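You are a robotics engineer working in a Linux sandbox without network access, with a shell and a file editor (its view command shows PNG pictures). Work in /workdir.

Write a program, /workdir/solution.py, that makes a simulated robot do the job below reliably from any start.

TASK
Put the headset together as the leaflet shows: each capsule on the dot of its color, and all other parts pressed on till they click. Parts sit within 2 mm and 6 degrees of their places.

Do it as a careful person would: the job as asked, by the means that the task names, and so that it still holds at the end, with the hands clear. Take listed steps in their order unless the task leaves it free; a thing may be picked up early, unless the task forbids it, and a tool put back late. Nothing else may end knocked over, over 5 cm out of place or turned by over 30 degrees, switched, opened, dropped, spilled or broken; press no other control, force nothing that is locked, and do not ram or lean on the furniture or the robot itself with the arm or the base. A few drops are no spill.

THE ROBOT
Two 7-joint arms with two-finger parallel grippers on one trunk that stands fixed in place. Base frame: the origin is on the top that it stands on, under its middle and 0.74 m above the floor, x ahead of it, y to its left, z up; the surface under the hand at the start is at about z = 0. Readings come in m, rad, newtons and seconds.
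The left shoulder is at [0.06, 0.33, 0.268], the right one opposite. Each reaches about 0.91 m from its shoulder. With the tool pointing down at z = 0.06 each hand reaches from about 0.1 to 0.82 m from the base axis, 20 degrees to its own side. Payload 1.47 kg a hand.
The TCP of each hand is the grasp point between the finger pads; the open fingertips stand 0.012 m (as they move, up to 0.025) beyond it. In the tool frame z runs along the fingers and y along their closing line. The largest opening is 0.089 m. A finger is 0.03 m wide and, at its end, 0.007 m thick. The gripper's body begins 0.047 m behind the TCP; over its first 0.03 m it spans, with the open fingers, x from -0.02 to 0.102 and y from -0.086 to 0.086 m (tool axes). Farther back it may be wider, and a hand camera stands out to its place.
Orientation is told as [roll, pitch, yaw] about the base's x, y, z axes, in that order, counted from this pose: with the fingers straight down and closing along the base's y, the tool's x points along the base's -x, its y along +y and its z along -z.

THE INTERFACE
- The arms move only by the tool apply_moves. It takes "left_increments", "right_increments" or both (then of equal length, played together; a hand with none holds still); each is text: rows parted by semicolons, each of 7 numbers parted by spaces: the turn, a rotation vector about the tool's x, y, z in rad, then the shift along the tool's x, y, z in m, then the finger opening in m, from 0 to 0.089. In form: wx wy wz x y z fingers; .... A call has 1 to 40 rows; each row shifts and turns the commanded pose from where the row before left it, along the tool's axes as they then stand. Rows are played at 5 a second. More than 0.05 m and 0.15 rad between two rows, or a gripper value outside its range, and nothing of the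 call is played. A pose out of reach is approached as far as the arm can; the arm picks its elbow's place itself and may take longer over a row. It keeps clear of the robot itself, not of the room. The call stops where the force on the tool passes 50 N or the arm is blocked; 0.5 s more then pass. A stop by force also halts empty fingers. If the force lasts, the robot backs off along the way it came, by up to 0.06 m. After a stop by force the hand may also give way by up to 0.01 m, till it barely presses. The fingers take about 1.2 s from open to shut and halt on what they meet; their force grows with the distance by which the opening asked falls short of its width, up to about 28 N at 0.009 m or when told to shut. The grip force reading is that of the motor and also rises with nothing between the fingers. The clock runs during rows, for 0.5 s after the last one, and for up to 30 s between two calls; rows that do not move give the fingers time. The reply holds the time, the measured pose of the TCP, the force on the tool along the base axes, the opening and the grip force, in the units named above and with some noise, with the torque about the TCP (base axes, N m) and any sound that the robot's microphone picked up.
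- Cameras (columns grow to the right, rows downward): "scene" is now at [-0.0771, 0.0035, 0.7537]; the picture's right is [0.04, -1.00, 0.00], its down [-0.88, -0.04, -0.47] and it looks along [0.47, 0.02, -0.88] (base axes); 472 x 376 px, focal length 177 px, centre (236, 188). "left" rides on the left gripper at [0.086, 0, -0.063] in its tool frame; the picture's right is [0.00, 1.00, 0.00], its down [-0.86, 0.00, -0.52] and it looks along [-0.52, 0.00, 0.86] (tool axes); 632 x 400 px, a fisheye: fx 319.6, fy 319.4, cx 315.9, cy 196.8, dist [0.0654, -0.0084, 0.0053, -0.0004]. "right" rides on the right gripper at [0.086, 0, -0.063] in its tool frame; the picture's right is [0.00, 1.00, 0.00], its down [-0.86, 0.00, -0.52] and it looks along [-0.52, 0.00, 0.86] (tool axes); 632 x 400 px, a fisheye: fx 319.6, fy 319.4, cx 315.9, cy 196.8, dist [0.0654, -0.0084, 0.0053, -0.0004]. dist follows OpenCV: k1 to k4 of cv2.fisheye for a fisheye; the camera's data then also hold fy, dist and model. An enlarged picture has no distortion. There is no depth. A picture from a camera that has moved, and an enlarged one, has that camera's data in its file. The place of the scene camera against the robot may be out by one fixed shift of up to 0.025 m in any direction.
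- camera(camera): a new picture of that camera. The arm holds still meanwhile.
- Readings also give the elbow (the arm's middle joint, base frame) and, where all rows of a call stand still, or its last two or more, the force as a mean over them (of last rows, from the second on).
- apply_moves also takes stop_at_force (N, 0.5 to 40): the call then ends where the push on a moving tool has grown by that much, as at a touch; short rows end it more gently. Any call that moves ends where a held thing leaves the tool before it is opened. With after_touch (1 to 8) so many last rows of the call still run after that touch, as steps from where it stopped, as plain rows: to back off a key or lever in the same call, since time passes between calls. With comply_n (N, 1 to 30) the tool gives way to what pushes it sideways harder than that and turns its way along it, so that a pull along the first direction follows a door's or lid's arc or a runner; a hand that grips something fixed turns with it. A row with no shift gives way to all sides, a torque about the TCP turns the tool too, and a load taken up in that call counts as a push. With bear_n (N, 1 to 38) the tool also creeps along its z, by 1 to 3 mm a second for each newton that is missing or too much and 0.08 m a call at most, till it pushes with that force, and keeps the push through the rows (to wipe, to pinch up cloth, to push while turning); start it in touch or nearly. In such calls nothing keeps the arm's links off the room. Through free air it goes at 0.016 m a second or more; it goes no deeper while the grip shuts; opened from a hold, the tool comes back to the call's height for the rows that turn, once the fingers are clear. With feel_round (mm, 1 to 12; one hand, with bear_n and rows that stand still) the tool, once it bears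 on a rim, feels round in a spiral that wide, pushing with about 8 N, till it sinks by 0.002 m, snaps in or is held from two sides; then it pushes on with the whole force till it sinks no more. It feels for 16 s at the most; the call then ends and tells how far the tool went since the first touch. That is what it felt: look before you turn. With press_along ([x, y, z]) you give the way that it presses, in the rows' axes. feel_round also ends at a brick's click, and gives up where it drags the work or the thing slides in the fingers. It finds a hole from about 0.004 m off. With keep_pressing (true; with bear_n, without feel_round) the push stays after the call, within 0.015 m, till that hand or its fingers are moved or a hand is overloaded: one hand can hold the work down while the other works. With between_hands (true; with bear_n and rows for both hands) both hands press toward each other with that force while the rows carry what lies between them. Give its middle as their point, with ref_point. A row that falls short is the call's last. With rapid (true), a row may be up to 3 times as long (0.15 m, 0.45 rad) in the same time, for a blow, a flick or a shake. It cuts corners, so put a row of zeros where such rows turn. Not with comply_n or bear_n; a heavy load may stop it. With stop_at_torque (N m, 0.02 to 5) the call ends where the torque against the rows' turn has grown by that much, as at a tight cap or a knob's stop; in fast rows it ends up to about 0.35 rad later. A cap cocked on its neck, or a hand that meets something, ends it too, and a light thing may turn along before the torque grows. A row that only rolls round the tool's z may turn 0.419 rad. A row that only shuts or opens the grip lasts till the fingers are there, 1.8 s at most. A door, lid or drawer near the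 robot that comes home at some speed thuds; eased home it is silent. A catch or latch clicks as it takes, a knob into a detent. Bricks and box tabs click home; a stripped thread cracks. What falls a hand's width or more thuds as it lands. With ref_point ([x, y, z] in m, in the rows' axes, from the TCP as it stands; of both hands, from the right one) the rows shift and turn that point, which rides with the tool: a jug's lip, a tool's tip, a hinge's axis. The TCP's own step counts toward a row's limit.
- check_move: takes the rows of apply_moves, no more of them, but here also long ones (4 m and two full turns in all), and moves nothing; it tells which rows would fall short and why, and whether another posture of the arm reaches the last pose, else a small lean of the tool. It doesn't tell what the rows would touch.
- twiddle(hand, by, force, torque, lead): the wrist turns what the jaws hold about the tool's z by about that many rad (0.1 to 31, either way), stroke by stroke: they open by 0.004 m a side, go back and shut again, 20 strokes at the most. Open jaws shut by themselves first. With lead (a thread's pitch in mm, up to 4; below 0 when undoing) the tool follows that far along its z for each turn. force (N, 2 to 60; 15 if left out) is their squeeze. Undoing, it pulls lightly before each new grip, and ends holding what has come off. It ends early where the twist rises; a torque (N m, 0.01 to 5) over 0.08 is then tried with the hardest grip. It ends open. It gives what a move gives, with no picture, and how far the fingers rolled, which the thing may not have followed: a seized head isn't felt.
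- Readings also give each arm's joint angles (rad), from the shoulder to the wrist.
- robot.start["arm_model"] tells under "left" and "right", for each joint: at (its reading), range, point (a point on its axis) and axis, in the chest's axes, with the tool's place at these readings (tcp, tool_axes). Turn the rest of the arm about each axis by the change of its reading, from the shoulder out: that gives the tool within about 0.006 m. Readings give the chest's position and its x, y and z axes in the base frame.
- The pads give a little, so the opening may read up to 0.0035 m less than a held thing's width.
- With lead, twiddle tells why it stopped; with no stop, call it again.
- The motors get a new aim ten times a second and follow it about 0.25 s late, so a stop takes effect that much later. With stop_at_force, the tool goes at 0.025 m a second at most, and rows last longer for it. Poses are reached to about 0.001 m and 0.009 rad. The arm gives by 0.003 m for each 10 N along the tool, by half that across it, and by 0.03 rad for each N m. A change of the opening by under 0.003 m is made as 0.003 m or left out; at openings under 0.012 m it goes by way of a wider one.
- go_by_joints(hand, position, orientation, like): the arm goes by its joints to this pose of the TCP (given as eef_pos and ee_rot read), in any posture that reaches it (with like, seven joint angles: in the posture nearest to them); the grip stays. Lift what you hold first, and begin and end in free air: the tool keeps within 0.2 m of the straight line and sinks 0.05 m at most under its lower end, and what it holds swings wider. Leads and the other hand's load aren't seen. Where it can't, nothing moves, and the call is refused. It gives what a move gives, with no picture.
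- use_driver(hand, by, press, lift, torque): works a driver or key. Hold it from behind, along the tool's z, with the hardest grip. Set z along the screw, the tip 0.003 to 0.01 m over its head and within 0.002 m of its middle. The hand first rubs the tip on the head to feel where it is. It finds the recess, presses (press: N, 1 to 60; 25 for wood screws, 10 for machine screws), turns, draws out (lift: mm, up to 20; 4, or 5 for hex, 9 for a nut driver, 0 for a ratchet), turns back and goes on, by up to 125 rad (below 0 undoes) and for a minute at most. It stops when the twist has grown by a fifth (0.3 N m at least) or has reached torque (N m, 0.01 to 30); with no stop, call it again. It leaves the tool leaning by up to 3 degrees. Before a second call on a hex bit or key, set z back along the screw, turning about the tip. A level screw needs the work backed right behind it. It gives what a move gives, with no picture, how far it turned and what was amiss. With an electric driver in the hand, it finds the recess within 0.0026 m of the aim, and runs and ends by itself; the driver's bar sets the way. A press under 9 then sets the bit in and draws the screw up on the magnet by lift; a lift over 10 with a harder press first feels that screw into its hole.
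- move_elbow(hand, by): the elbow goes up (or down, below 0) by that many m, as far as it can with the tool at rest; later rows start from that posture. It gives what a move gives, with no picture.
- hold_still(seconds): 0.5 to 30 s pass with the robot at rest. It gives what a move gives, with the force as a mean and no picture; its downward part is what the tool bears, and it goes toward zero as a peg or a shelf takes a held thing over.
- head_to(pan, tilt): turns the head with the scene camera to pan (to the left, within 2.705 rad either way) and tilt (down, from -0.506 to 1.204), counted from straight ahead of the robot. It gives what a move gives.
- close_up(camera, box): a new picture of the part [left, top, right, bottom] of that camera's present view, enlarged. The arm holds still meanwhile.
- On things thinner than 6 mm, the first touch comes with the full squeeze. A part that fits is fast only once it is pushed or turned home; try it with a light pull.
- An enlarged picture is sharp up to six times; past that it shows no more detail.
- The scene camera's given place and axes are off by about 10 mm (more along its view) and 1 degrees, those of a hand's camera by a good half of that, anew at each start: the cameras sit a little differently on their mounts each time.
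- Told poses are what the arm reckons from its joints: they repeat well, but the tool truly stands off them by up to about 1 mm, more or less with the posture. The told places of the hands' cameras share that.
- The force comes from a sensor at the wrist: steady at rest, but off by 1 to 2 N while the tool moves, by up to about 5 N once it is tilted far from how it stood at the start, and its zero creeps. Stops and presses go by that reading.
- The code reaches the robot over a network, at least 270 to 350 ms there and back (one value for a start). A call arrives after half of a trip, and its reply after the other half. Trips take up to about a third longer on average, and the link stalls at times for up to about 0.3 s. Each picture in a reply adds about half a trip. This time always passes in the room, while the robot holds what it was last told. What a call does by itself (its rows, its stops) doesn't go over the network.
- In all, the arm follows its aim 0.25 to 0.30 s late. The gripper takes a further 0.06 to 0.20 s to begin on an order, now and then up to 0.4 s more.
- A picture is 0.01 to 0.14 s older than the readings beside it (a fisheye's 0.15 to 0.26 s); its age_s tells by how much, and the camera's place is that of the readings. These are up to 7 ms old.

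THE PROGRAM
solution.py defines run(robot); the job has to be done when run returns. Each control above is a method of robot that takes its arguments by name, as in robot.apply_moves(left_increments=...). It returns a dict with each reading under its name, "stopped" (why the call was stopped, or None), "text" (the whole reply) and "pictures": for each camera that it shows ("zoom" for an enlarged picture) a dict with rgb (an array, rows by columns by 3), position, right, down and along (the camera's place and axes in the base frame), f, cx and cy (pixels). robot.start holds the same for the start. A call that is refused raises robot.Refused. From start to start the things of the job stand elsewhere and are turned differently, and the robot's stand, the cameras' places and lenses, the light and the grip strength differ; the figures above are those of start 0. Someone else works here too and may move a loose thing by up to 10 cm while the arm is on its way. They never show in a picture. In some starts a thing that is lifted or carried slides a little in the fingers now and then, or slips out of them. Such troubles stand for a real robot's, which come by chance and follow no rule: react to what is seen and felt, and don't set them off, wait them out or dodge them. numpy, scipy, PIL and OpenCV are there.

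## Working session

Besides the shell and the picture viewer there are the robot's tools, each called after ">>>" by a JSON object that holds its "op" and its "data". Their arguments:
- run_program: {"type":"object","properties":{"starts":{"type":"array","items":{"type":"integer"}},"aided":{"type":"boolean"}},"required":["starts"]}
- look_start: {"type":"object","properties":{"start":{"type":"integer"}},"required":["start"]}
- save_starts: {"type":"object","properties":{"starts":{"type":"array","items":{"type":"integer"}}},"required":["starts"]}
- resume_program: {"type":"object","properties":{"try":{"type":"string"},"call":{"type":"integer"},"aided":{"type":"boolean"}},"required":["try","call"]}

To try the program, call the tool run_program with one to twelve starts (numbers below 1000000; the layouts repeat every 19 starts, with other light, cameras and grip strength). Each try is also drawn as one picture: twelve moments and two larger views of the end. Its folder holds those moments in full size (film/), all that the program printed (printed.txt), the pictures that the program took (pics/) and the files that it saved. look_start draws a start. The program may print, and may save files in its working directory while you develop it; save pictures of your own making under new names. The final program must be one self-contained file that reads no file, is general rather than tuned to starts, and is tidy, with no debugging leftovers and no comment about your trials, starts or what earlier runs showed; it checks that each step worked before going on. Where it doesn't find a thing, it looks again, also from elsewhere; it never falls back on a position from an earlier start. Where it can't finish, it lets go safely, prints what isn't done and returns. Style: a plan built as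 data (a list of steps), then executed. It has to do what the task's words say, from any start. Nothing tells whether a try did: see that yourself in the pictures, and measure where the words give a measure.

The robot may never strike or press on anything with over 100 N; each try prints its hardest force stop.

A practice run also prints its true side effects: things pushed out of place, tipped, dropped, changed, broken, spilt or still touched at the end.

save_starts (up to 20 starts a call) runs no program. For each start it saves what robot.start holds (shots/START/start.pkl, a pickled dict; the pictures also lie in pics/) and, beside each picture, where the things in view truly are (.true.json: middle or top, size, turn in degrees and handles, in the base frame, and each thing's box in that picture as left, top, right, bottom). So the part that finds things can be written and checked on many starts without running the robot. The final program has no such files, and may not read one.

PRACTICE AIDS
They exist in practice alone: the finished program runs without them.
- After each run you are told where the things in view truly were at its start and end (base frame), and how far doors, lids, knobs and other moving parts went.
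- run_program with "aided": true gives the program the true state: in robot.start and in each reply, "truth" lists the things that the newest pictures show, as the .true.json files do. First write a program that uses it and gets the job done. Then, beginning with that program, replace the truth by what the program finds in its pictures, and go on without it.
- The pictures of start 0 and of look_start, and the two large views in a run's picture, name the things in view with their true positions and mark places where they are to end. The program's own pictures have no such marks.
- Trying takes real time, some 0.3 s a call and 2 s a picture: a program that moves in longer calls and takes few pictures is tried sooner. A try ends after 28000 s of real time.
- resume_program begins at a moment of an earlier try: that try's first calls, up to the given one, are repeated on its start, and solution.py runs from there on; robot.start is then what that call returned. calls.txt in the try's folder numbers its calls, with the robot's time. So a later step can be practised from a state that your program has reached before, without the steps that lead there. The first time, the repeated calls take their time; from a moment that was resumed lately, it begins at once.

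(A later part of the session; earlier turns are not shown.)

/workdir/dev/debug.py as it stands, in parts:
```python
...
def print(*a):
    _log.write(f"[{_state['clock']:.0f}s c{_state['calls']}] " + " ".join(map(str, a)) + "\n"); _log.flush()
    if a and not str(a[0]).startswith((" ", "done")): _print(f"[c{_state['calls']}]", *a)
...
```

```bash
cd /workdir; grep -v -E "cannot follow|kept|missing" runs/036_start39/log.txt | sed -n 5,42p | cut -c1-120; p(){ echo == $1; grep -v "cannot follow" runs/036_start$1/log.txt | grep -B$3 -A$4 -E "setback.*$2" | cut -c1-125; }; p 39 "grille does not show" 3 5; p 50 "boom has slid" 8 0;  p 50 "boom does not show" 7 5; p 47 "frame is not" 3 4; p 71 "capsule has slid" 6 0; p 74 "met something" 5 6
```

```text
[7s c6] done: get bearings
[29s c15]    picture 2 left [329.7 330.3 300.6] y-1.55 t0.20 open 88.7
[29s c15]     found frame q0.63/1599 [246.2 263.9   0. ] y-0.63
[29s c15]     found red capsule q0.77/308 [542.  320.7  -0. ] y0.00
[29s c15]     found grille q0.72/198 [402.8  88.6   0. ] y-0.00
[29s c15]     found grille q0.63/197 [485.5 367.2   0. ] y0.00
[29s c15]     found boom q0.70/394 [587.  457.6  -0. ] y-0.70
[41s c19]    picture 3 left [267.3 156.7 299.4] y-2.24 t0.20 open 88.7
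[41s c19]     found blue capsule q0.73/309 [139.4  20.8   0. ] y-0.00
[41s c19]     found cushion q0.76/171 [266.6 -56.2  -0. ] y-0.00
[41s c19]     found foam q0.70/98 [ 39.5 228.1  -0. ] y0.00
[47s c23]    picture 4 left [569.9 330.4 300.3] y-1.55 t0.54 open 88.7
[53s c27]    picture 5 left [267.5 503.7 299.3] y-0.84 t0.54 open 88.7
[53s c27]     lost frame
[53s c27]     found cushion q0.94/170 [345.6 618.6  -0. ] y0.00
[67s c35]    picture 6 left [-146.5  504.1  300.3] y-0.70 t0.20 open 88.7
[89s c49]    picture 7 left [194.9  96.4 300. ] y0.49 t0.55 open 88.7
[89s c49]    no path right [ 406.6 -129.7  330. ] y-2.62 -> [ -90.  -589.8  330. ] y1.05
[97s c53]    picture 8 left [ 148.9 -171.2  300.8] y0.15 t0.54 open 88.7
[97s c53]    no path right [ 406.6 -129.7  330. ] y-2.62 -> [ -90.  -589.8  330. ] y1.05
[110s c58]    picture 9 left [426.2 196.5 299.5] y-2.69 t0.54 open 88.7
[118s c62]    picture 10 left [359.2 580.4 300. ] y-1.64 t0.54 open 88.7
[134s c70]    picture 11 right [148.6 171.6 299.5] y-0.95 t0.54 open 88.4
[146s c78]    picture 12 left [ -7.8 713.9 299.3] y-1.40 t0.21 open 88.7
[158s c84]    picture 13 right [ 266.2 -156.6  300. ] y2.24 t0.55 open 88.4
[168s c88]    picture 14 left [-146.6  503.2  300.1] y0.90 t0.54 open 88.7
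[185s c97]    picture 15 left [569.2 330.8 300.4] y3.14 t0.55 open 88.7
[194s c101]    picture 16 left [450.8 657.  299.8] y-2.44 t0.55 open 88.7
[194s c101] setback at lay out frame: not found: frame
[202s c105]    picture 17 left [314.5 237.6 300.2] y2.80 t0.20 open 88.7
[202s c105]     found frame q0.65/1627 [245.6 264.1  -0. ] y-0.63
[202s c105]       guess q0.65/1627 [245.6 264.1  -0. ] y-0.63 low -1 False True True
[202s c105]       guess q0.65/1627 [245.6 264.1  -0. ] y-0.63 low -1 False True True
[202s c105]       guess q0.65/1627 [245.6 264.1  -0. ] y-0.63 low -1 False True True
[202s c105]       guess q0.65/1627 [245.6 264.1  -0. ] y-0.63 low -1 False True True
[202s c105]  shift frame from [245.6 264.1  -0. ] y-0.63
[202s c105]  pick frame [245.6 264.1  -0. ] y-0.63
[232s c108]   approach left cost 0.1 [339.2 391.4  28.2] y2.51 twist -0.9 reach 286
== 39
[497s c264]    picture 35 left [368.8 211.8 100.2] y2.05 t0.01 open 20.0
[497s c264]     fit frame r12/250 q0.66/668 [333.4 187.2  -0. ] y-0.04 moved 0.2
[497s c264]     fit grille r4/32 q0.38/190 [385.7 180.8  10. ] y-0.04 moved 4.9
[497s c264] setback at grille onto the red dot: the grille does not show clearly on the red dot
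[497s c264]  press grille onto the red dot
[515s c271]   approach right cost 0.5 [383.4 185.1  55.3] y-2.14 twist -0.0 reach 608
[516s c273]    picture 36 right [366.1 160.4  99.6] y-2.13 open 19.6
[516s c273]     fit frame r12/250 q0.71/452 [333.5 186.9  -0. ] y-0.04 moved 0.4
[516s c273]     fit grille r4/32 q0.78/192 [383.6 184.4  10. ] y-0.04 moved 0.4
== 50
[409s c243]     fit boom r12/250 q0.64/446 [513.1 342.9  -0. ] y0.88 moved 0.6
[415s c245]    sink 5 N -> False at 0.0 [526.2 332.3  27.4] clicks 4 F[ 0.2 -0.1  0.1]
[418s c248]    picture 35 left [526.2 332.2  27.4] y2.45 open 16.1
[418s c248]     fit boom r4/250 q0.65/379 [513.2 342.9   0. ] y0.87 moved 0.1
[420s c249]  place boom onto the peg
[427s c253]   approach left cost 2.9 [340.5 444.1  30.2] y1.24 twist -2.3 reach 303
[427s c254]    picture 36 left [350.6 472.5  75. ] y1.24 open 16.5
[427s c254]     load q0.18/327 shift [-1.2 -0.4 -0. ] tilt 0.17
[427s c254] setback at boom onto the peg: the boom has slid in the fingers
== 50
[475s c279]     ! 7 (left hand): the force on the tool changed by as much as was asked | heard None
[475s c279]    sink 4 N -> True at 0.6 [343.2 446.7  31.2] clicks 4 F[ 0.3 -0.3  0.8]
[478s c281]  press boom onto the peg
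[482s c285]   approach left cost 1.6 [345.3 454.3  44.2] y-1.91 twist 0.8 reach 311
[484s c287]    picture 40 left [335.6 426.3  89.2] y-1.91 open 0.0
[484s c287]     fit frame r12/250 q0.54/179 [435.6 457.4  -0. ] y-0.39 moved 2.1
[484s c287]     fit boom r4/32 q0.53/142 [348.6 461.    3.8] y-0.39 moved 3.1
[484s c287] setback at boom onto the peg: the boom does not show clearly on the peg
[484s c287]  press boom onto the peg
[493s c290]   approach left cost 3.6 [344.5 456.5  44.2] y1.18 twist -2.4 reach 311
[494s c292]    picture 41 left [356.1 484.1  89.2] y1.19 open 0.0
[494s c292]     fit frame r12/250 q0.60/434 [436.2 458.4  -0. ] y-0.35 moved 2.0
[494s c292]     fit boom r4/32 q0.61/140 [349.2 462.7   3.8] y-0.35 moved 1.4
== 47
[688s c420]   approach right cost 0.0 [239.6 -47.8  64.3] y-2.35 twist -0.2 reach 335
[690s c422]    picture 52 right [218.8 -69.4 109.3] y-2.35 open 35.9
[690s c422]     fit frame r12/250 q0.37/161 [241.    0.7  -0. ] y-1.53 moved 3.5
[690s c422] setback at cushion onto the red dot: the frame is not where it was
[696s c427]    picture 53 right [255.3   7.7 300.7] y-2.10 t0.20 open 88.8
[696s c427]     found frame q0.75/543 [237.3   2.2  -0. ] y-1.57
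[696s c427]     kept boom q0.73/443 [149.1 111.2   0. ] y-1.64
[696s c427]     kept foam q0.90/98 [109.3 -73.1  -0. ] y-0.00
== 71
[142s c77]    picture 12 left [312.1 -83.7  36. ] y1.57 open 27.5
[142s c77]     fit blue capsule r4/250 q0.71/256 [312.1 -83.   -0. ] y0.00 moved 0.1
[144s c78]  place blue capsule onto the blue dot
[151s c82]   approach left cost 0.2 [448.2 133.1  41.1] y1.82 twist -0.9 reach 435
[151s c83]    picture 13 left [440.7 161.2  86.3] y1.82 open 27.5
[151s c83]     load q0.58/253 shift [-1.7  0.  -0. ] tilt 0.00
[151s c83] setback at blue capsule onto the blue dot: the blue capsule has slid in the fingers
== 74
[303s c182]   approach left cost 0.1 [244.  181.2  26.6] y2.09 twist -0.4 reach 237
[305s c184]    picture 23 left [244.1 181.   72. ] y2.09 open 71.3
[305s c184]     fit cushion r12/250 q0.67/170 [245.3 181.4  -0. ] y0.00 moved 1.3
[311s c186]     ! 12 (left hand): the force on the tool changed by as much as was asked | heard None
[311s c186]    sink 5 N -> True at 8.1 [245.4 180.9  34.7] clicks 2 F[-1.3  0.7  0.7]
[311s c186] setback at cushion onto the blue dot: the left hand has met something
[313s c187]  pick cushion [245.3 181.4  -0. ] y0.00
[331s c197]   approach right cost 0.2 [245.3 181.4  26.6] y-1.83 twist 0.1 reach 544
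[333s c199]    picture 24 right [245.7 181.5  72.6] y-1.83 open 71.6
[333s c199]     fit cushion r12/250 q0.10/172 [254.2 189.6  -0. ] y0.00 moved 12.1
[333s c199] setback at cushion onto the blue dot: the cushion is not where it was
[351s c210]    picture 25 left [267.2 156.7 299.8] y2.44 t0.20 open 88.8
```

```bash
cd /workdir; cat dev/ed.py; grep -h "r4/32" runs/03[06]*/log.txt | sed -e 's/.*fit //' -e 's/ r4.32 q/ /' -e 's/\/.*moved//' -e 's/blue //; s/red //' | python3 -c "
import sys,numpy as np,collections
d=collections.defaultdict(list)
for l in sys.stdin:
    k,q,m=l.split(); d[k].append((float(q),float(m)))
for k,v in d.items():
    v=np.array(v); print(k,len(v),np.sort(v[:,0])[:6],np.median(v[:,0]),np.sort(v[:,1])[-6:])"
```

```text
def sub(f,a,b,n=1):
    f=f if '/' in f else '/workdir/src/'+f
    s=open(f).read(); assert a in s,(f,a); open(f,'w').write(s.replace(a,b) if n==0 else s.replace(a,b,n))
def between(f,a,b,new):
    f=f if '/' in f else '/workdir/src/'+f
    s=open(f).read(); i=s.index(a); j=s.index(b,i) if b else len(s); open(f,'w').write(s[:i]+new+s[j:])
capsule 94 [0.7  0.73 0.74 0.74 0.74 0.74] 0.82 [0.5 0.6 0.6 0.6 0.6 0.7]
grille 48 [0.38 0.41 0.65 0.67 0.67 0.68] 0.75 [0.8 1.1 1.4 2.4 3.6 4.9]
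cushion 45 [0.55 0.56 0.59 0.6  0.6  0.6 ] 0.7 [1.6 1.7 1.8 1.9 3.4 4.1]
boom 21 [0.49 0.52 0.53 0.54 0.54 0.55] 0.61 [1.2 1.2 1.4 1.5 2.2 3.1]
foam 19 [0.63 0.69 0.7  0.73 0.73 0.73] 0.77 [0.7 0.7 0.9 0.9 1.1 1.1]
```

```bash
cd /workdir; ls; cat build.sh; wc -l src/*; cat src/s1_geom.py src/s2_fit.py
```

```text
build.sh
dev
mont.py
pics
runs
shots
solution.py
src
start0
tab.py
xlib.py
#!/bin/bash
cd /workdir
if [ "$1" = final ]; then cat src/s*.py > solution.py; else cat src/s*.py dev/debug.py $@ > solution.py; fi
python3 -m pyflakes solution.py 2>/dev/null; python3 -c "import ast;ast.parse(open('solution.py').read())"; wc -l solution.py
  249 src/s1_geom.py
  234 src/s2_fit.py
  216 src/s3_parts.py
  267 src/s4_hand.py
   95 src/s5_room.py
  191 src/s6_bench.py
  109 src/s7_survey.py
  295 src/s8_work.py
   44 src/s9_plan.py
 1700 total
import contextlib
import copy
import functools
import itertools
import math
from collections import namedtuple

import cv2
import numpy as np
from scipy.optimize import least_squares
from scipy.spatial.transform import Rotation

# ----------------------------------------------------------------------------
# Geometry (millimetres and radians throughout)
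# ----------------------------------------------------------------------------

UP = np.array([0.0, 0.0, 1.0])


def unit(v):
    return v / (np.linalg.norm(v, axis=-1, keepdims=True) + 1e-12)


def wrap(angle):
    return (angle + np.pi) % (2 * np.pi) - np.pi


def turn(rotvec):
    return Rotation.from_rotvec(rotvec).as_matrix()


def radial(angles):
    return np.stack([np.cos(angles), np.sin(angles), np.zeros_like(angles)], -1)


def thinned(rows, most):
    """At most so many of the rows, evenly picked from the first to the last."""
    return rows[np.linspace(0, len(rows) - 1, min(most, len(rows))).round().astype(int)]


def circle(radius, height, count=16):
    return radial(np.arange(count) * 2 * np.pi / count) * radius + UP * height


def rectangle(x, y, half_x, half_y):
    return [(x - half_x, y - half_y), (x + half_x, y - half_y),
            (x + half_x, y + half_y), (x - half_x, y + half_y)]


def rounded(half_width, bottom, top, radius):
    """The outline of a rectangle whose two lower corners are rounded."""
    arc = radial(np.radians([0, 45, 90]))[:, :2] * radius
    corner = [half_width - radius, -bottom - radius] + arc
    return np.vstack([corner * [-1, -1], corner[::-1] * [1, -1],
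                      [(half_width, top), (-half_width, top)]])


def strip(line, half_width):
    """The outline of a band of even width along a polyline."""
    line = np.array(line, float)
    side = unit(np.gradient(line, axis=0))[:, ::-1] * [-half_width, half_width]
    return np.vstack([line - side, (line + side)[::-1]])


def in_polygon(polygon, x, y):
    inside = np.zeros(len(x), bool)
    for (x0, y0), (x1, y1) in zip(polygon, np.roll(polygon, -1, 0)):
        if y0 != y1:
            inside ^= ((y0 > y) != (y1 > y)) & (x < x0 + (y - y0) * (x1 - x0) / (y1 - y0))
    return inside


def segment_gap(points, a, b):
    """How far the points are from the stretch between a and b."""
    share = np.clip((points - a) @ (b - a) / ((b - a) @ (b - a) + 1e-9), 0, 1)
    return np.linalg.norm(points - a - np.multiply.outer(share, b - a), axis=-1)


def post_gap(points, posts):
    """How far each point is from the nearest upright post (x, y, radius, top)."""
    gap = np.full(points.shape[:-1], np.inf)
    x, y, z = np.moveaxis(points, -1, 0)
    for post_x, post_y, radius, top in posts:
        gap = np.minimum(gap, np.maximum(np.hypot(x - post_x, y - post_y) - radius, z - top))
    return gap


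class Pose:
    """A rigid placement: calling it maps points from its own axes outward."""

    def __init__(self, p=(0, 0, 0), R=None):
        self.p = np.array(p, float)
        self.R = np.eye(3) if R is None else R

    @staticmethod
    def level(p, yaw=0.0):
        return Pose(p, turn(UP * yaw))

    @staticmethod
    def leaning(p, yaw, lean):
        return Pose(p, turn(UP * yaw) @ turn([0, lean, 0]))

    def __call__(self, points):
        return np.asarray(points, float) @ self.R.T + self.p

    def __mul__(self, other):
        return Pose(self(other.p), self.R @ other.R)

    def inverse(self):
        return Pose(-self.p @ self.R, self.R.T)

    def shifted(self, by):
        return Pose(self.p + by, self.R)

    def at_height(self, z):
        return Pose([*self.p[:2], z], self.R)

    def nudged(self, step, axes=None):
        """Shifted by step[:3] and turned in place by step[3:], both given in `axes`."""
        axes = np.eye(3) if axes is None else axes
        return Pose(self.p + axes @ step[:3], turn(axes @ step[3:]) @ self.R)

    @property
    def yaw(self):
        return math.atan2(self.R[1, 0] - self.R[0, 1], self.R[0, 0] + self.R[1, 1])

    @property
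    def tilt(self):
        return math.acos(np.clip(self.R[2, 2], -1, 1))

    @property
    def angle(self):
        return Rotation.from_matrix(self.R).magnitude()


class Shape:
    """Solids, and sample points on the edges that they show in a picture.

    A row of `edges` holds: point, tangent, the normals of the two faces that
    meet there, and whether it is a crease (or else shows only as an outline).
    """

    def __init__(self):
        self.edges = np.zeros((0, 13))
        self.solids = []

    def _add(self, points, tangent, normal_a, normal_b, crease):
        columns = [np.broadcast_to(unit(np.asarray(v, float)), points.shape)
                   for v in (tangent, normal_a, normal_b)]
        flag = np.full((len(points), 1), float(crease))
        self.edges = np.vstack([self.edges, np.hstack([points, *columns, flag])])
        return self

    def line(self, a, b, normal_a=UP, normal_b=UP, crease=True, gap=1.5):
        a, b = np.array(a, float), np.array(b, float)
        count = max(1, round(np.linalg.norm(b - a) / gap))
        share = (np.arange(count)[:, None] + 0.5) / count
        return self._add(a + share * (b - a), b - a, normal_a, normal_b, crease)

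    def ring(self, r, z, at=(0, 0), count=72, face_a=(0, 1), face_b=(0, 1), crease=True):
        out = radial((np.arange(count) + 0.5) * 2 * np.pi / count)
        return self._add(out * r + [*at, z], np.cross(UP, out), out * face_a[0] + UP * face_a[1],
                         out * face_b[0] + UP * face_b[1], crease)

    def lathe(self, profile, at=(0, 0), smooth=(), count=72):
        """A turned solid from its counter-clockwise (radius, height) profile."""
        profile = np.array(profile, float)
        run = np.roll(profile, -1, 0) - profile
        face = unit(run[:, ::-1] * [1, -1])
        angles = np.arange(count) * 2 * np.pi / count
        for i, (r, z) in enumerate(profile):
            if r > 0:
                self.ring(r, z, at, count, face[i - 1], face[i], i not in smooth)
            if abs(run[i, 1]) > 2 and r + run[i, 0] > 0:
                levels = max(2, round(abs(run[i, 1]) / 1.5))
                facets = [radial(angles + s * np.pi / count) * face[i, 0] + UP * face[i, 1]
                          for s in (-1, 1)]
                for share in (np.arange(levels) + 0.5) / levels:
                    side_r, side_z = profile[i] + share * run[i]
                    self._add(radial(angles) * side_r + [*at, side_z],
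                              radial(angles) * run[i, 0] + UP * run[i, 1], *facets, False)
        self.solids.append((profile, np.array(at, float), None))
        return self

    def prism(self, outline, bottom, top, gap=1.5, bevel=0.0, crease=True):
        """An upright solid from its counter-clockwise outline, bevelled at the top and bottom."""
        corners = np.c_[outline, np.zeros(len(outline))]
        face = unit(np.cross(np.roll(corners, -1, 0) - corners, UP))
        before = np.roll(face, 1, 0)
        bend = (face * before).sum(1)
        inset = bevel * (face + before) / (1 + bend[:, None])
        for height, way in ((top, UP), (bottom, -UP)):
            rims = [(corners + UP * height - way * bevel, face, face * bool(bevel) + way)]
            rims += [(corners - inset + UP * height, face + way, face * 0 + way)] * bool(bevel)
            for rim, *normals in rims:
                for edge in zip(rim, np.roll(rim, -1, 0), *normals):
                    self.line(*edge, crease, gap)
        for corner, *normals, cosine in zip(corners, before, face, bend):
            self.line(corner + UP * (bottom + bevel), corner + UP * (top - bevel), *normals,
                      crease and cosine < 0.6, gap)
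        self.solids.append(((corners - inset / 2)[:, :2], None, (bottom + bevel / 2, top - bevel / 2)))
        return self

    def join(self, other, at=(0, 0, 0), edges=True):
        """Takes in another shape, shifted; without its edges it only hides things."""
        at = np.array(at, float)
        if edges:
            self.edges = np.vstack([self.edges, other.edges + np.r_[at, np.zeros(10)]])
        for polygon, axis, span in other.solids:
            if span is None:
                self.solids.append((polygon + [0, at[2]], axis + at[:2], None))
            else:
                self.solids.append((polygon + at[:2], None, np.add(span, at[2])))
        return self

    def contains(self, points):
        inside = np.zeros(points.shape[:-1], bool)
        x, y, z = np.moveaxis(points, -1, 0)
        for polygon, axis, span in self.solids:
            if span is None:
                a, b, near = np.hypot(x - axis[0], y - axis[1]) + 1e-6, z, True
            else:
                a, b, near = x, y, (z > span[0]) & (z < span[1])
            low, high = polygon.min(0), polygon.max(0)
            near = near & (a > low[0]) & (a < high[0]) & (b > low[1]) & (b < high[1])
            if near.any():
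                inside[near] |= in_polygon(polygon, a[near], b[near])
        return inside

    def hides(self, points, eye, steps):
        """Whether it lies so many steps from each point on its line to the eye."""
        rays = points[:, None] + unit(eye - points)[:, None] * steps[..., None]
        return self.contains(rays).any(1)

    def around(self, centre, radius):
        """The part near `centre`, which becomes its origin."""
        shape = Shape().join(self, -np.array(centre, float))
        shape.edges = shape.edges[np.hypot(*shape.edges[:, :2].T) < radius]
        return shape

    def seen_from(self, eye, most=2000):
        """The points and tangents of the edges that show from `eye`."""
        e = self.edges
        sight = eye - e[:, :3]
        front_a, front_b = (sight * e[:, 6:9]).sum(1) > 0, (sight * e[:, 9:12]).sum(1) > 0
        e = thinned(e[(front_a ^ front_b) | (front_a & (e[:, 12] > 0))], most)
        lifted = e[:, :3] + 0.15 * unit(e[:, 6:9] + e[:, 9:12])
        e = e[~self.hides(lifted, eye, np.r_[0, np.geomspace(0.4, 60, 28)])]
        return e[:, :3], e[:, 3:6]
# ----------------------------------------------------------------------------
# Pictures, and fitting a shape's edges to them
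# ----------------------------------------------------------------------------

def told_place(picture):
    axes = np.column_stack([picture["right"], picture["down"], picture["along"]])
    return Pose(np.array(picture["position"]) * 1000, Rotation.from_matrix(axes).as_matrix())


def straightened(picture, f=230, size=(800, 520)):
    """A fisheye picture as a pinhole camera would have taken it."""
    def matrix(focal, cx, cy):
        return np.array([[focal, 0, cx], [0, focal, cy], [0, 0, 1.0]])
    cx, cy = size[0] / 2, size[1] / 2
    maps = cv2.fisheye.initUndistortRectifyMap(
        matrix(picture["f"], picture["cx"], picture["cy"]), np.array(picture["dist"]),
        np.eye(3), matrix(f, cx, cy), size, cv2.CV_32FC1)
    rgb = cv2.remap(picture["rgb"], *maps, cv2.INTER_LINEAR)
    return dict(picture, rgb=rgb, f=f, cx=cx, cy=cy)


def doubled(directions):
    """Unit directions at twice their angle, so that opposite ones come out alike."""
    x, y = directions.T.astype(np.float32)
    return np.c_[x * x - y * y, 2 * x * y]


def sample(image, pixels):
    return cv2.remap(image, pixels.astype(np.float32), None, cv2.INTER_CUBIC,
                     borderMode=cv2.BORDER_REPLICATE)


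def in_sight(eye, spots, gap, height):
    """Whether the lines from spots on the table to the eye stay clear of solids so high."""
    shares = np.linspace(0, min(1, height / eye[2]), 4 if height < 50 else 10)
    return np.all([gap(spots + share * (eye - spots)) > 3 for share in shares], axis=0)


class View:
    """An undistorted picture, the camera's place, and the placed shapes that block its sight."""

    def __init__(self, picture, place, blockers=()):
        self.place, self.blockers = place, list(blockers)
        self.f, self.centre = picture["f"], np.array([picture["cx"], picture["cy"]])
        self.image = cv2.GaussianBlur(picture["rgb"].astype(np.float32), (0, 0), 1.0)
        self.size = np.array(self.image.shape[1::-1])
        gradient = sum(way * cv2.Sobel(self.image, cv2.CV_32F, dx, 1 - dx) / 8
                       for way, dx in ((1, 1), (1j, 0)))
        power = (abs(gradient) ** 2).sum(2)
        level = cv2.GaussianBlur(self.image.mean(2), (0, 0), 3) + 10
        self.grain = math.sqrt(np.percentile(power, 35))
        # The edge direction as a doubled angle, with a length that saturates with contrast.
        field = (gradient ** 2).sum(2) / (power + (0.012 * level) ** 2 + (2 * self.grain) ** 2)
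        self._fields = {0: np.dstack([field.real, field.imag]).astype(np.float32)}

    def project(self, points):
        q = (points - self.place.p) @ self.place.R
        return q[..., :2] / np.maximum(q[..., 2:], 1) * self.f + self.centre

    def within(self, pixels, margin=3):
        return ((pixels > margin) & (pixels < self.size - 1 - margin)).all(-1)

    def scale(self, point):
        """Pixels per millimetre at a point."""
        return self.f / np.linalg.norm(point - self.place.p)

    def field(self, blur):
        level = max(0, round(2 * math.log2(max(blur, 1e-3))))
        if level not in self._fields:
            self._fields[level] = cv2.GaussianBlur(self._fields[0], (0, 0), 2 ** (level / 2))
        return self._fields[level]

    def colour(self, points):
        pixels = np.clip(self.project(points).round().astype(int), 0, self.size - 1)
        return np.median(self.image[pixels[:, 1], pixels[:, 0]], axis=0)

    def on_table(self, pixels):
        """The points of the table's plane that the pixels show."""
        flat = (pixels - self.centre) / self.f
        rays = np.concatenate([flat, np.ones_like(flat[..., :1])], -1) @ self.place.R.T
        return self.place.p + rays * self.place.p[2] / np.maximum(-rays[..., 2:], 1e-3)

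    def blank(self, gap, height):
        """Drops the edges wherever the line of sight meets a solid that `gap` tells of."""
        pixels = np.dstack(np.meshgrid(*(np.arange(2, n, 4) for n in self.size)))
        free = in_sight(self.place.p, self.on_table(pixels), gap, height).astype(np.float32)
        self._fields = {0: self._fields[0] * cv2.resize(free, tuple(self.size.tolist()))[..., None]}

    def without(self, things):
        """A copy that lacks just those edges which these things account for."""
        rest, free = copy.copy(self), np.ones(self.image.shape[:2], np.float32)
        for thing in things:
            pixels = self.project(thing.pose(self.outline(thing.shape, thing.pose, 6000)[0]))
            for x, y in pixels[self.within(pixels)].round().astype(int).tolist():
                cv2.circle(free, (x, y), round(1.5 * self.scale(thing.pose.p)), 0, -1)
        rest._fields = {0: self._fields[0] * free[..., None]}
        return rest

    def unblocked(self, points):
        free = np.ones(len(points), bool)
        for blocker, place in self.blockers:
            local, eye = place.inverse()(points), place.inverse()(self.place.p)
            beyond = np.linalg.norm(local - eye, axis=1) - np.linalg.norm(eye)
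            free &= ~blocker.hides(local, eye, np.maximum(beyond[:, None] + np.arange(-90, 90, 2.5), 0))
        return free

    def outline(self, shape, pose, most=2000):
        """The shape's edges that nothing known hides: points and tangents, in its own axes."""
        points, tangents = shape.seen_from(pose.inverse()(self.place.p), most)
        free = self.unblocked(pose(points))
        return points[free], tangents[free]

    def trace(self, points, tangents, pose):
        """Edge points in the picture, with the edges' unit normals."""
        pixels = self.project(pose(points))
        along = unit(self.project(pose(points + 0.1 * tangents)) - pixels)
        return pixels, along[:, ::-1] * [-1, 1]

    def agreement(self, points, tangents, pose, shifts, blur):
        """How well the picture's edges follow an outline, at each shift of its pose."""
        if len(points) < 12:
            return np.zeros(len(shifts))
        _, normals = self.trace(points, tangents, pose)
        q = ((pose(points) - self.place.p) @ self.place.R).astype(np.float32)
        q = q + (shifts @ self.place.R).astype(np.float32)[:, None]
        pixels = q[..., :2] * (self.f / np.maximum(q[..., 2:], 1)) + self.centre.astype(np.float32)
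        field = self.field(blur * self.scale(pose.p))
        values = np.concatenate([cv2.remap(field, pixels[i:i + 30000], None, cv2.INTER_LINEAR)
                                 for i in range(0, len(shifts), 30000)])
        return values.reshape(len(shifts), -1) @ doubled(normals).ravel() / len(points)

    def nearest_edges(self, pixels, normals, reach):
        """How far along each normal the likeliest edge lies, and how clear it is (0 to 1)."""
        offsets = np.arange(-reach - 1, reach + 1.01, 0.5)
        across = pixels[:, None] + normals[:, None] * offsets[:, None]
        profile = sum(sample(self.image, across + t * normals[:, None, ::-1] * [1, -1])
                      for t in (-2, 0, 2)) / 3
        slope = np.linalg.norm(profile[:, 2:] - profile[:, :-2], axis=2)
        before, at, after = slope[:, :-2], slope[:, 1:-1], slope[:, 2:]
        clear = (sample(self.field(0), across[:, 2:-2]) * doubled(normals)[:, None]).sum(2)
        clear = np.clip(clear, 0, 1) * ((at > before) & (at >= after))
        offsets = offsets[2:-2]
        best = (np.arange(len(pixels)), (clear * np.exp(-2 * (offsets / reach) ** 2)).argmax(1))
        bend = np.minimum((before - 2 * at + after)[best], -1e-6)
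        between = np.clip(0.25 * (before - after)[best] / bend, -0.5, 0.5)
        return offsets[best[1]] + between, clear[best]

    def misses(self, shape, pose, axes, reach):
        """For each edge point in view: how the six pose values move it, its miss, its clarity."""
        points, tangents = self.outline(shape, pose)
        pixels, normals = self.trace(points, tangents, pose)
        inside = self.within(pixels)
        if not inside.any():
            return np.zeros((0, 8))
        points, pixels, normals = points[inside], pixels[inside], normals[inside]
        slopes = [((self.project(pose.nudged(1e-4 * e, axes)(points)) - pixels) * normals).sum(1)
                  / 1e-4 for e in np.eye(6)]
        return np.column_stack([*slopes, *self.nearest_edges(pixels, normals, reach)])


Fit = namedtuple("Fit", "pose quality count")


class Match:
    """Finds the one pose of shapes that are each seen in a view of their own.

    Shifts and turns are counted in `axes`; by `lever` a turn is weighed against a shift.
    """

    def __init__(self, *sights, lever=20.0, axes=np.eye(3)):
        self.sights, self.lever, self.axes = sights, lever, axes

    def scores(self, pose, shifts, blur):
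        """The likeliest of the shifts, and how well the pictures agree with each."""
        outlines = [(view, *view.outline(shape, pose, 300)) for view, shape in self.sights]
        for most in (48, 300)[len(shifts) < 600:]:
            scores = sum(view.agreement(thinned(points, most), thinned(tangents, most), pose,
                                        shifts, blur) for view, points, tangents in outlines)
            best = np.argsort(-scores)[:600]
            shifts, scores = shifts[best], scores[best]
        return shifts, scores

    def search(self, pose, spans, step, keep=1):
        """The best poses on a grid of +-spans about `pose` (three shifts, three turns)."""
        pitches = [step] * 3 + [step / self.lever] * 3
        ticks = [np.arange(-round(span / pitch), round(span / pitch) + 1) * pitch
                 for span, pitch in zip(spans, pitches)]
        grid = np.array(list(itertools.product(*ticks[:3]))) @ self.axes.T
        found = []
        for rotvec in itertools.product(*ticks[3:]):
            turned = pose.nudged(np.r_[0, 0, 0, rotvec], self.axes)
            shifts, scores = self.scores(turned, grid, 0.55 * step)
            for _ in range(keep):
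                best = scores.argmax()
                found.append((scores[best], turned.shifted(shifts[best])))
                scores[np.linalg.norm(shifts - shifts[best], axis=1) < 2.5 * step] = -1
        return [pose for _, pose in sorted(found, key=lambda item: -item[0])[:keep]]

    def refine(self, pose, freedom, reaches=(8, 5, 3, 2.5)):
        """Draws the pose onto the pictures' edges; `freedom` says how far each of the six may go.

        The quality is the share of the edges in view that the pictures bear out.
        """
        freedom = np.maximum(freedom, 1e-6)
        total = np.zeros(6)
        for reach in reaches:
            rows = np.vstack([view.misses(shape, pose, self.axes, reach)
                              for view, shape in self.sights])
            if len(rows) < 12:
                return Fit(pose, 0.0, 0)
            slopes, offsets, clear = rows[:, :6], rows[:, 6], rows[:, 7]
            step = np.zeros(6)
            for _ in range(6):
                weight = clear / (1 + ((offsets - slopes @ step) / (0.35 * reach)) ** 2) ** 2 / 4
                step = np.linalg.solve(
                    slopes.T @ (slopes * weight[:, None]) + np.diag(freedom ** -2),
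                    slopes.T @ (weight * offsets) - total / freedom ** 2)
            pose, total = pose.nudged(step, self.axes), total + step
        miss = offsets - slopes @ step
        return Fit(pose, float(np.mean(clear * np.exp(-0.5 * (miss / 0.9) ** 2))), len(rows))

    def locate(self, guess, spans, freedom, step=2.0, tries=3):
        """Searches about a guess, from coarse to fine, and returns the best fit."""
        fits = []
        loose = np.array(spans) > 0
        for pose in self.search(guess, spans, step, tries):
            fine = step
            while fine * max(view.scale(pose.p) for view, _ in self.sights) > 5:
                fine /= 2
                pose, = self.search(pose, loose * np.repeat([3 * fine, 2 * fine / self.lever], 3), fine)
            fits.append(self.refine(pose, freedom))
        return max(fits, key=lambda fit: fit.quality * min(fit.count, 200))
```

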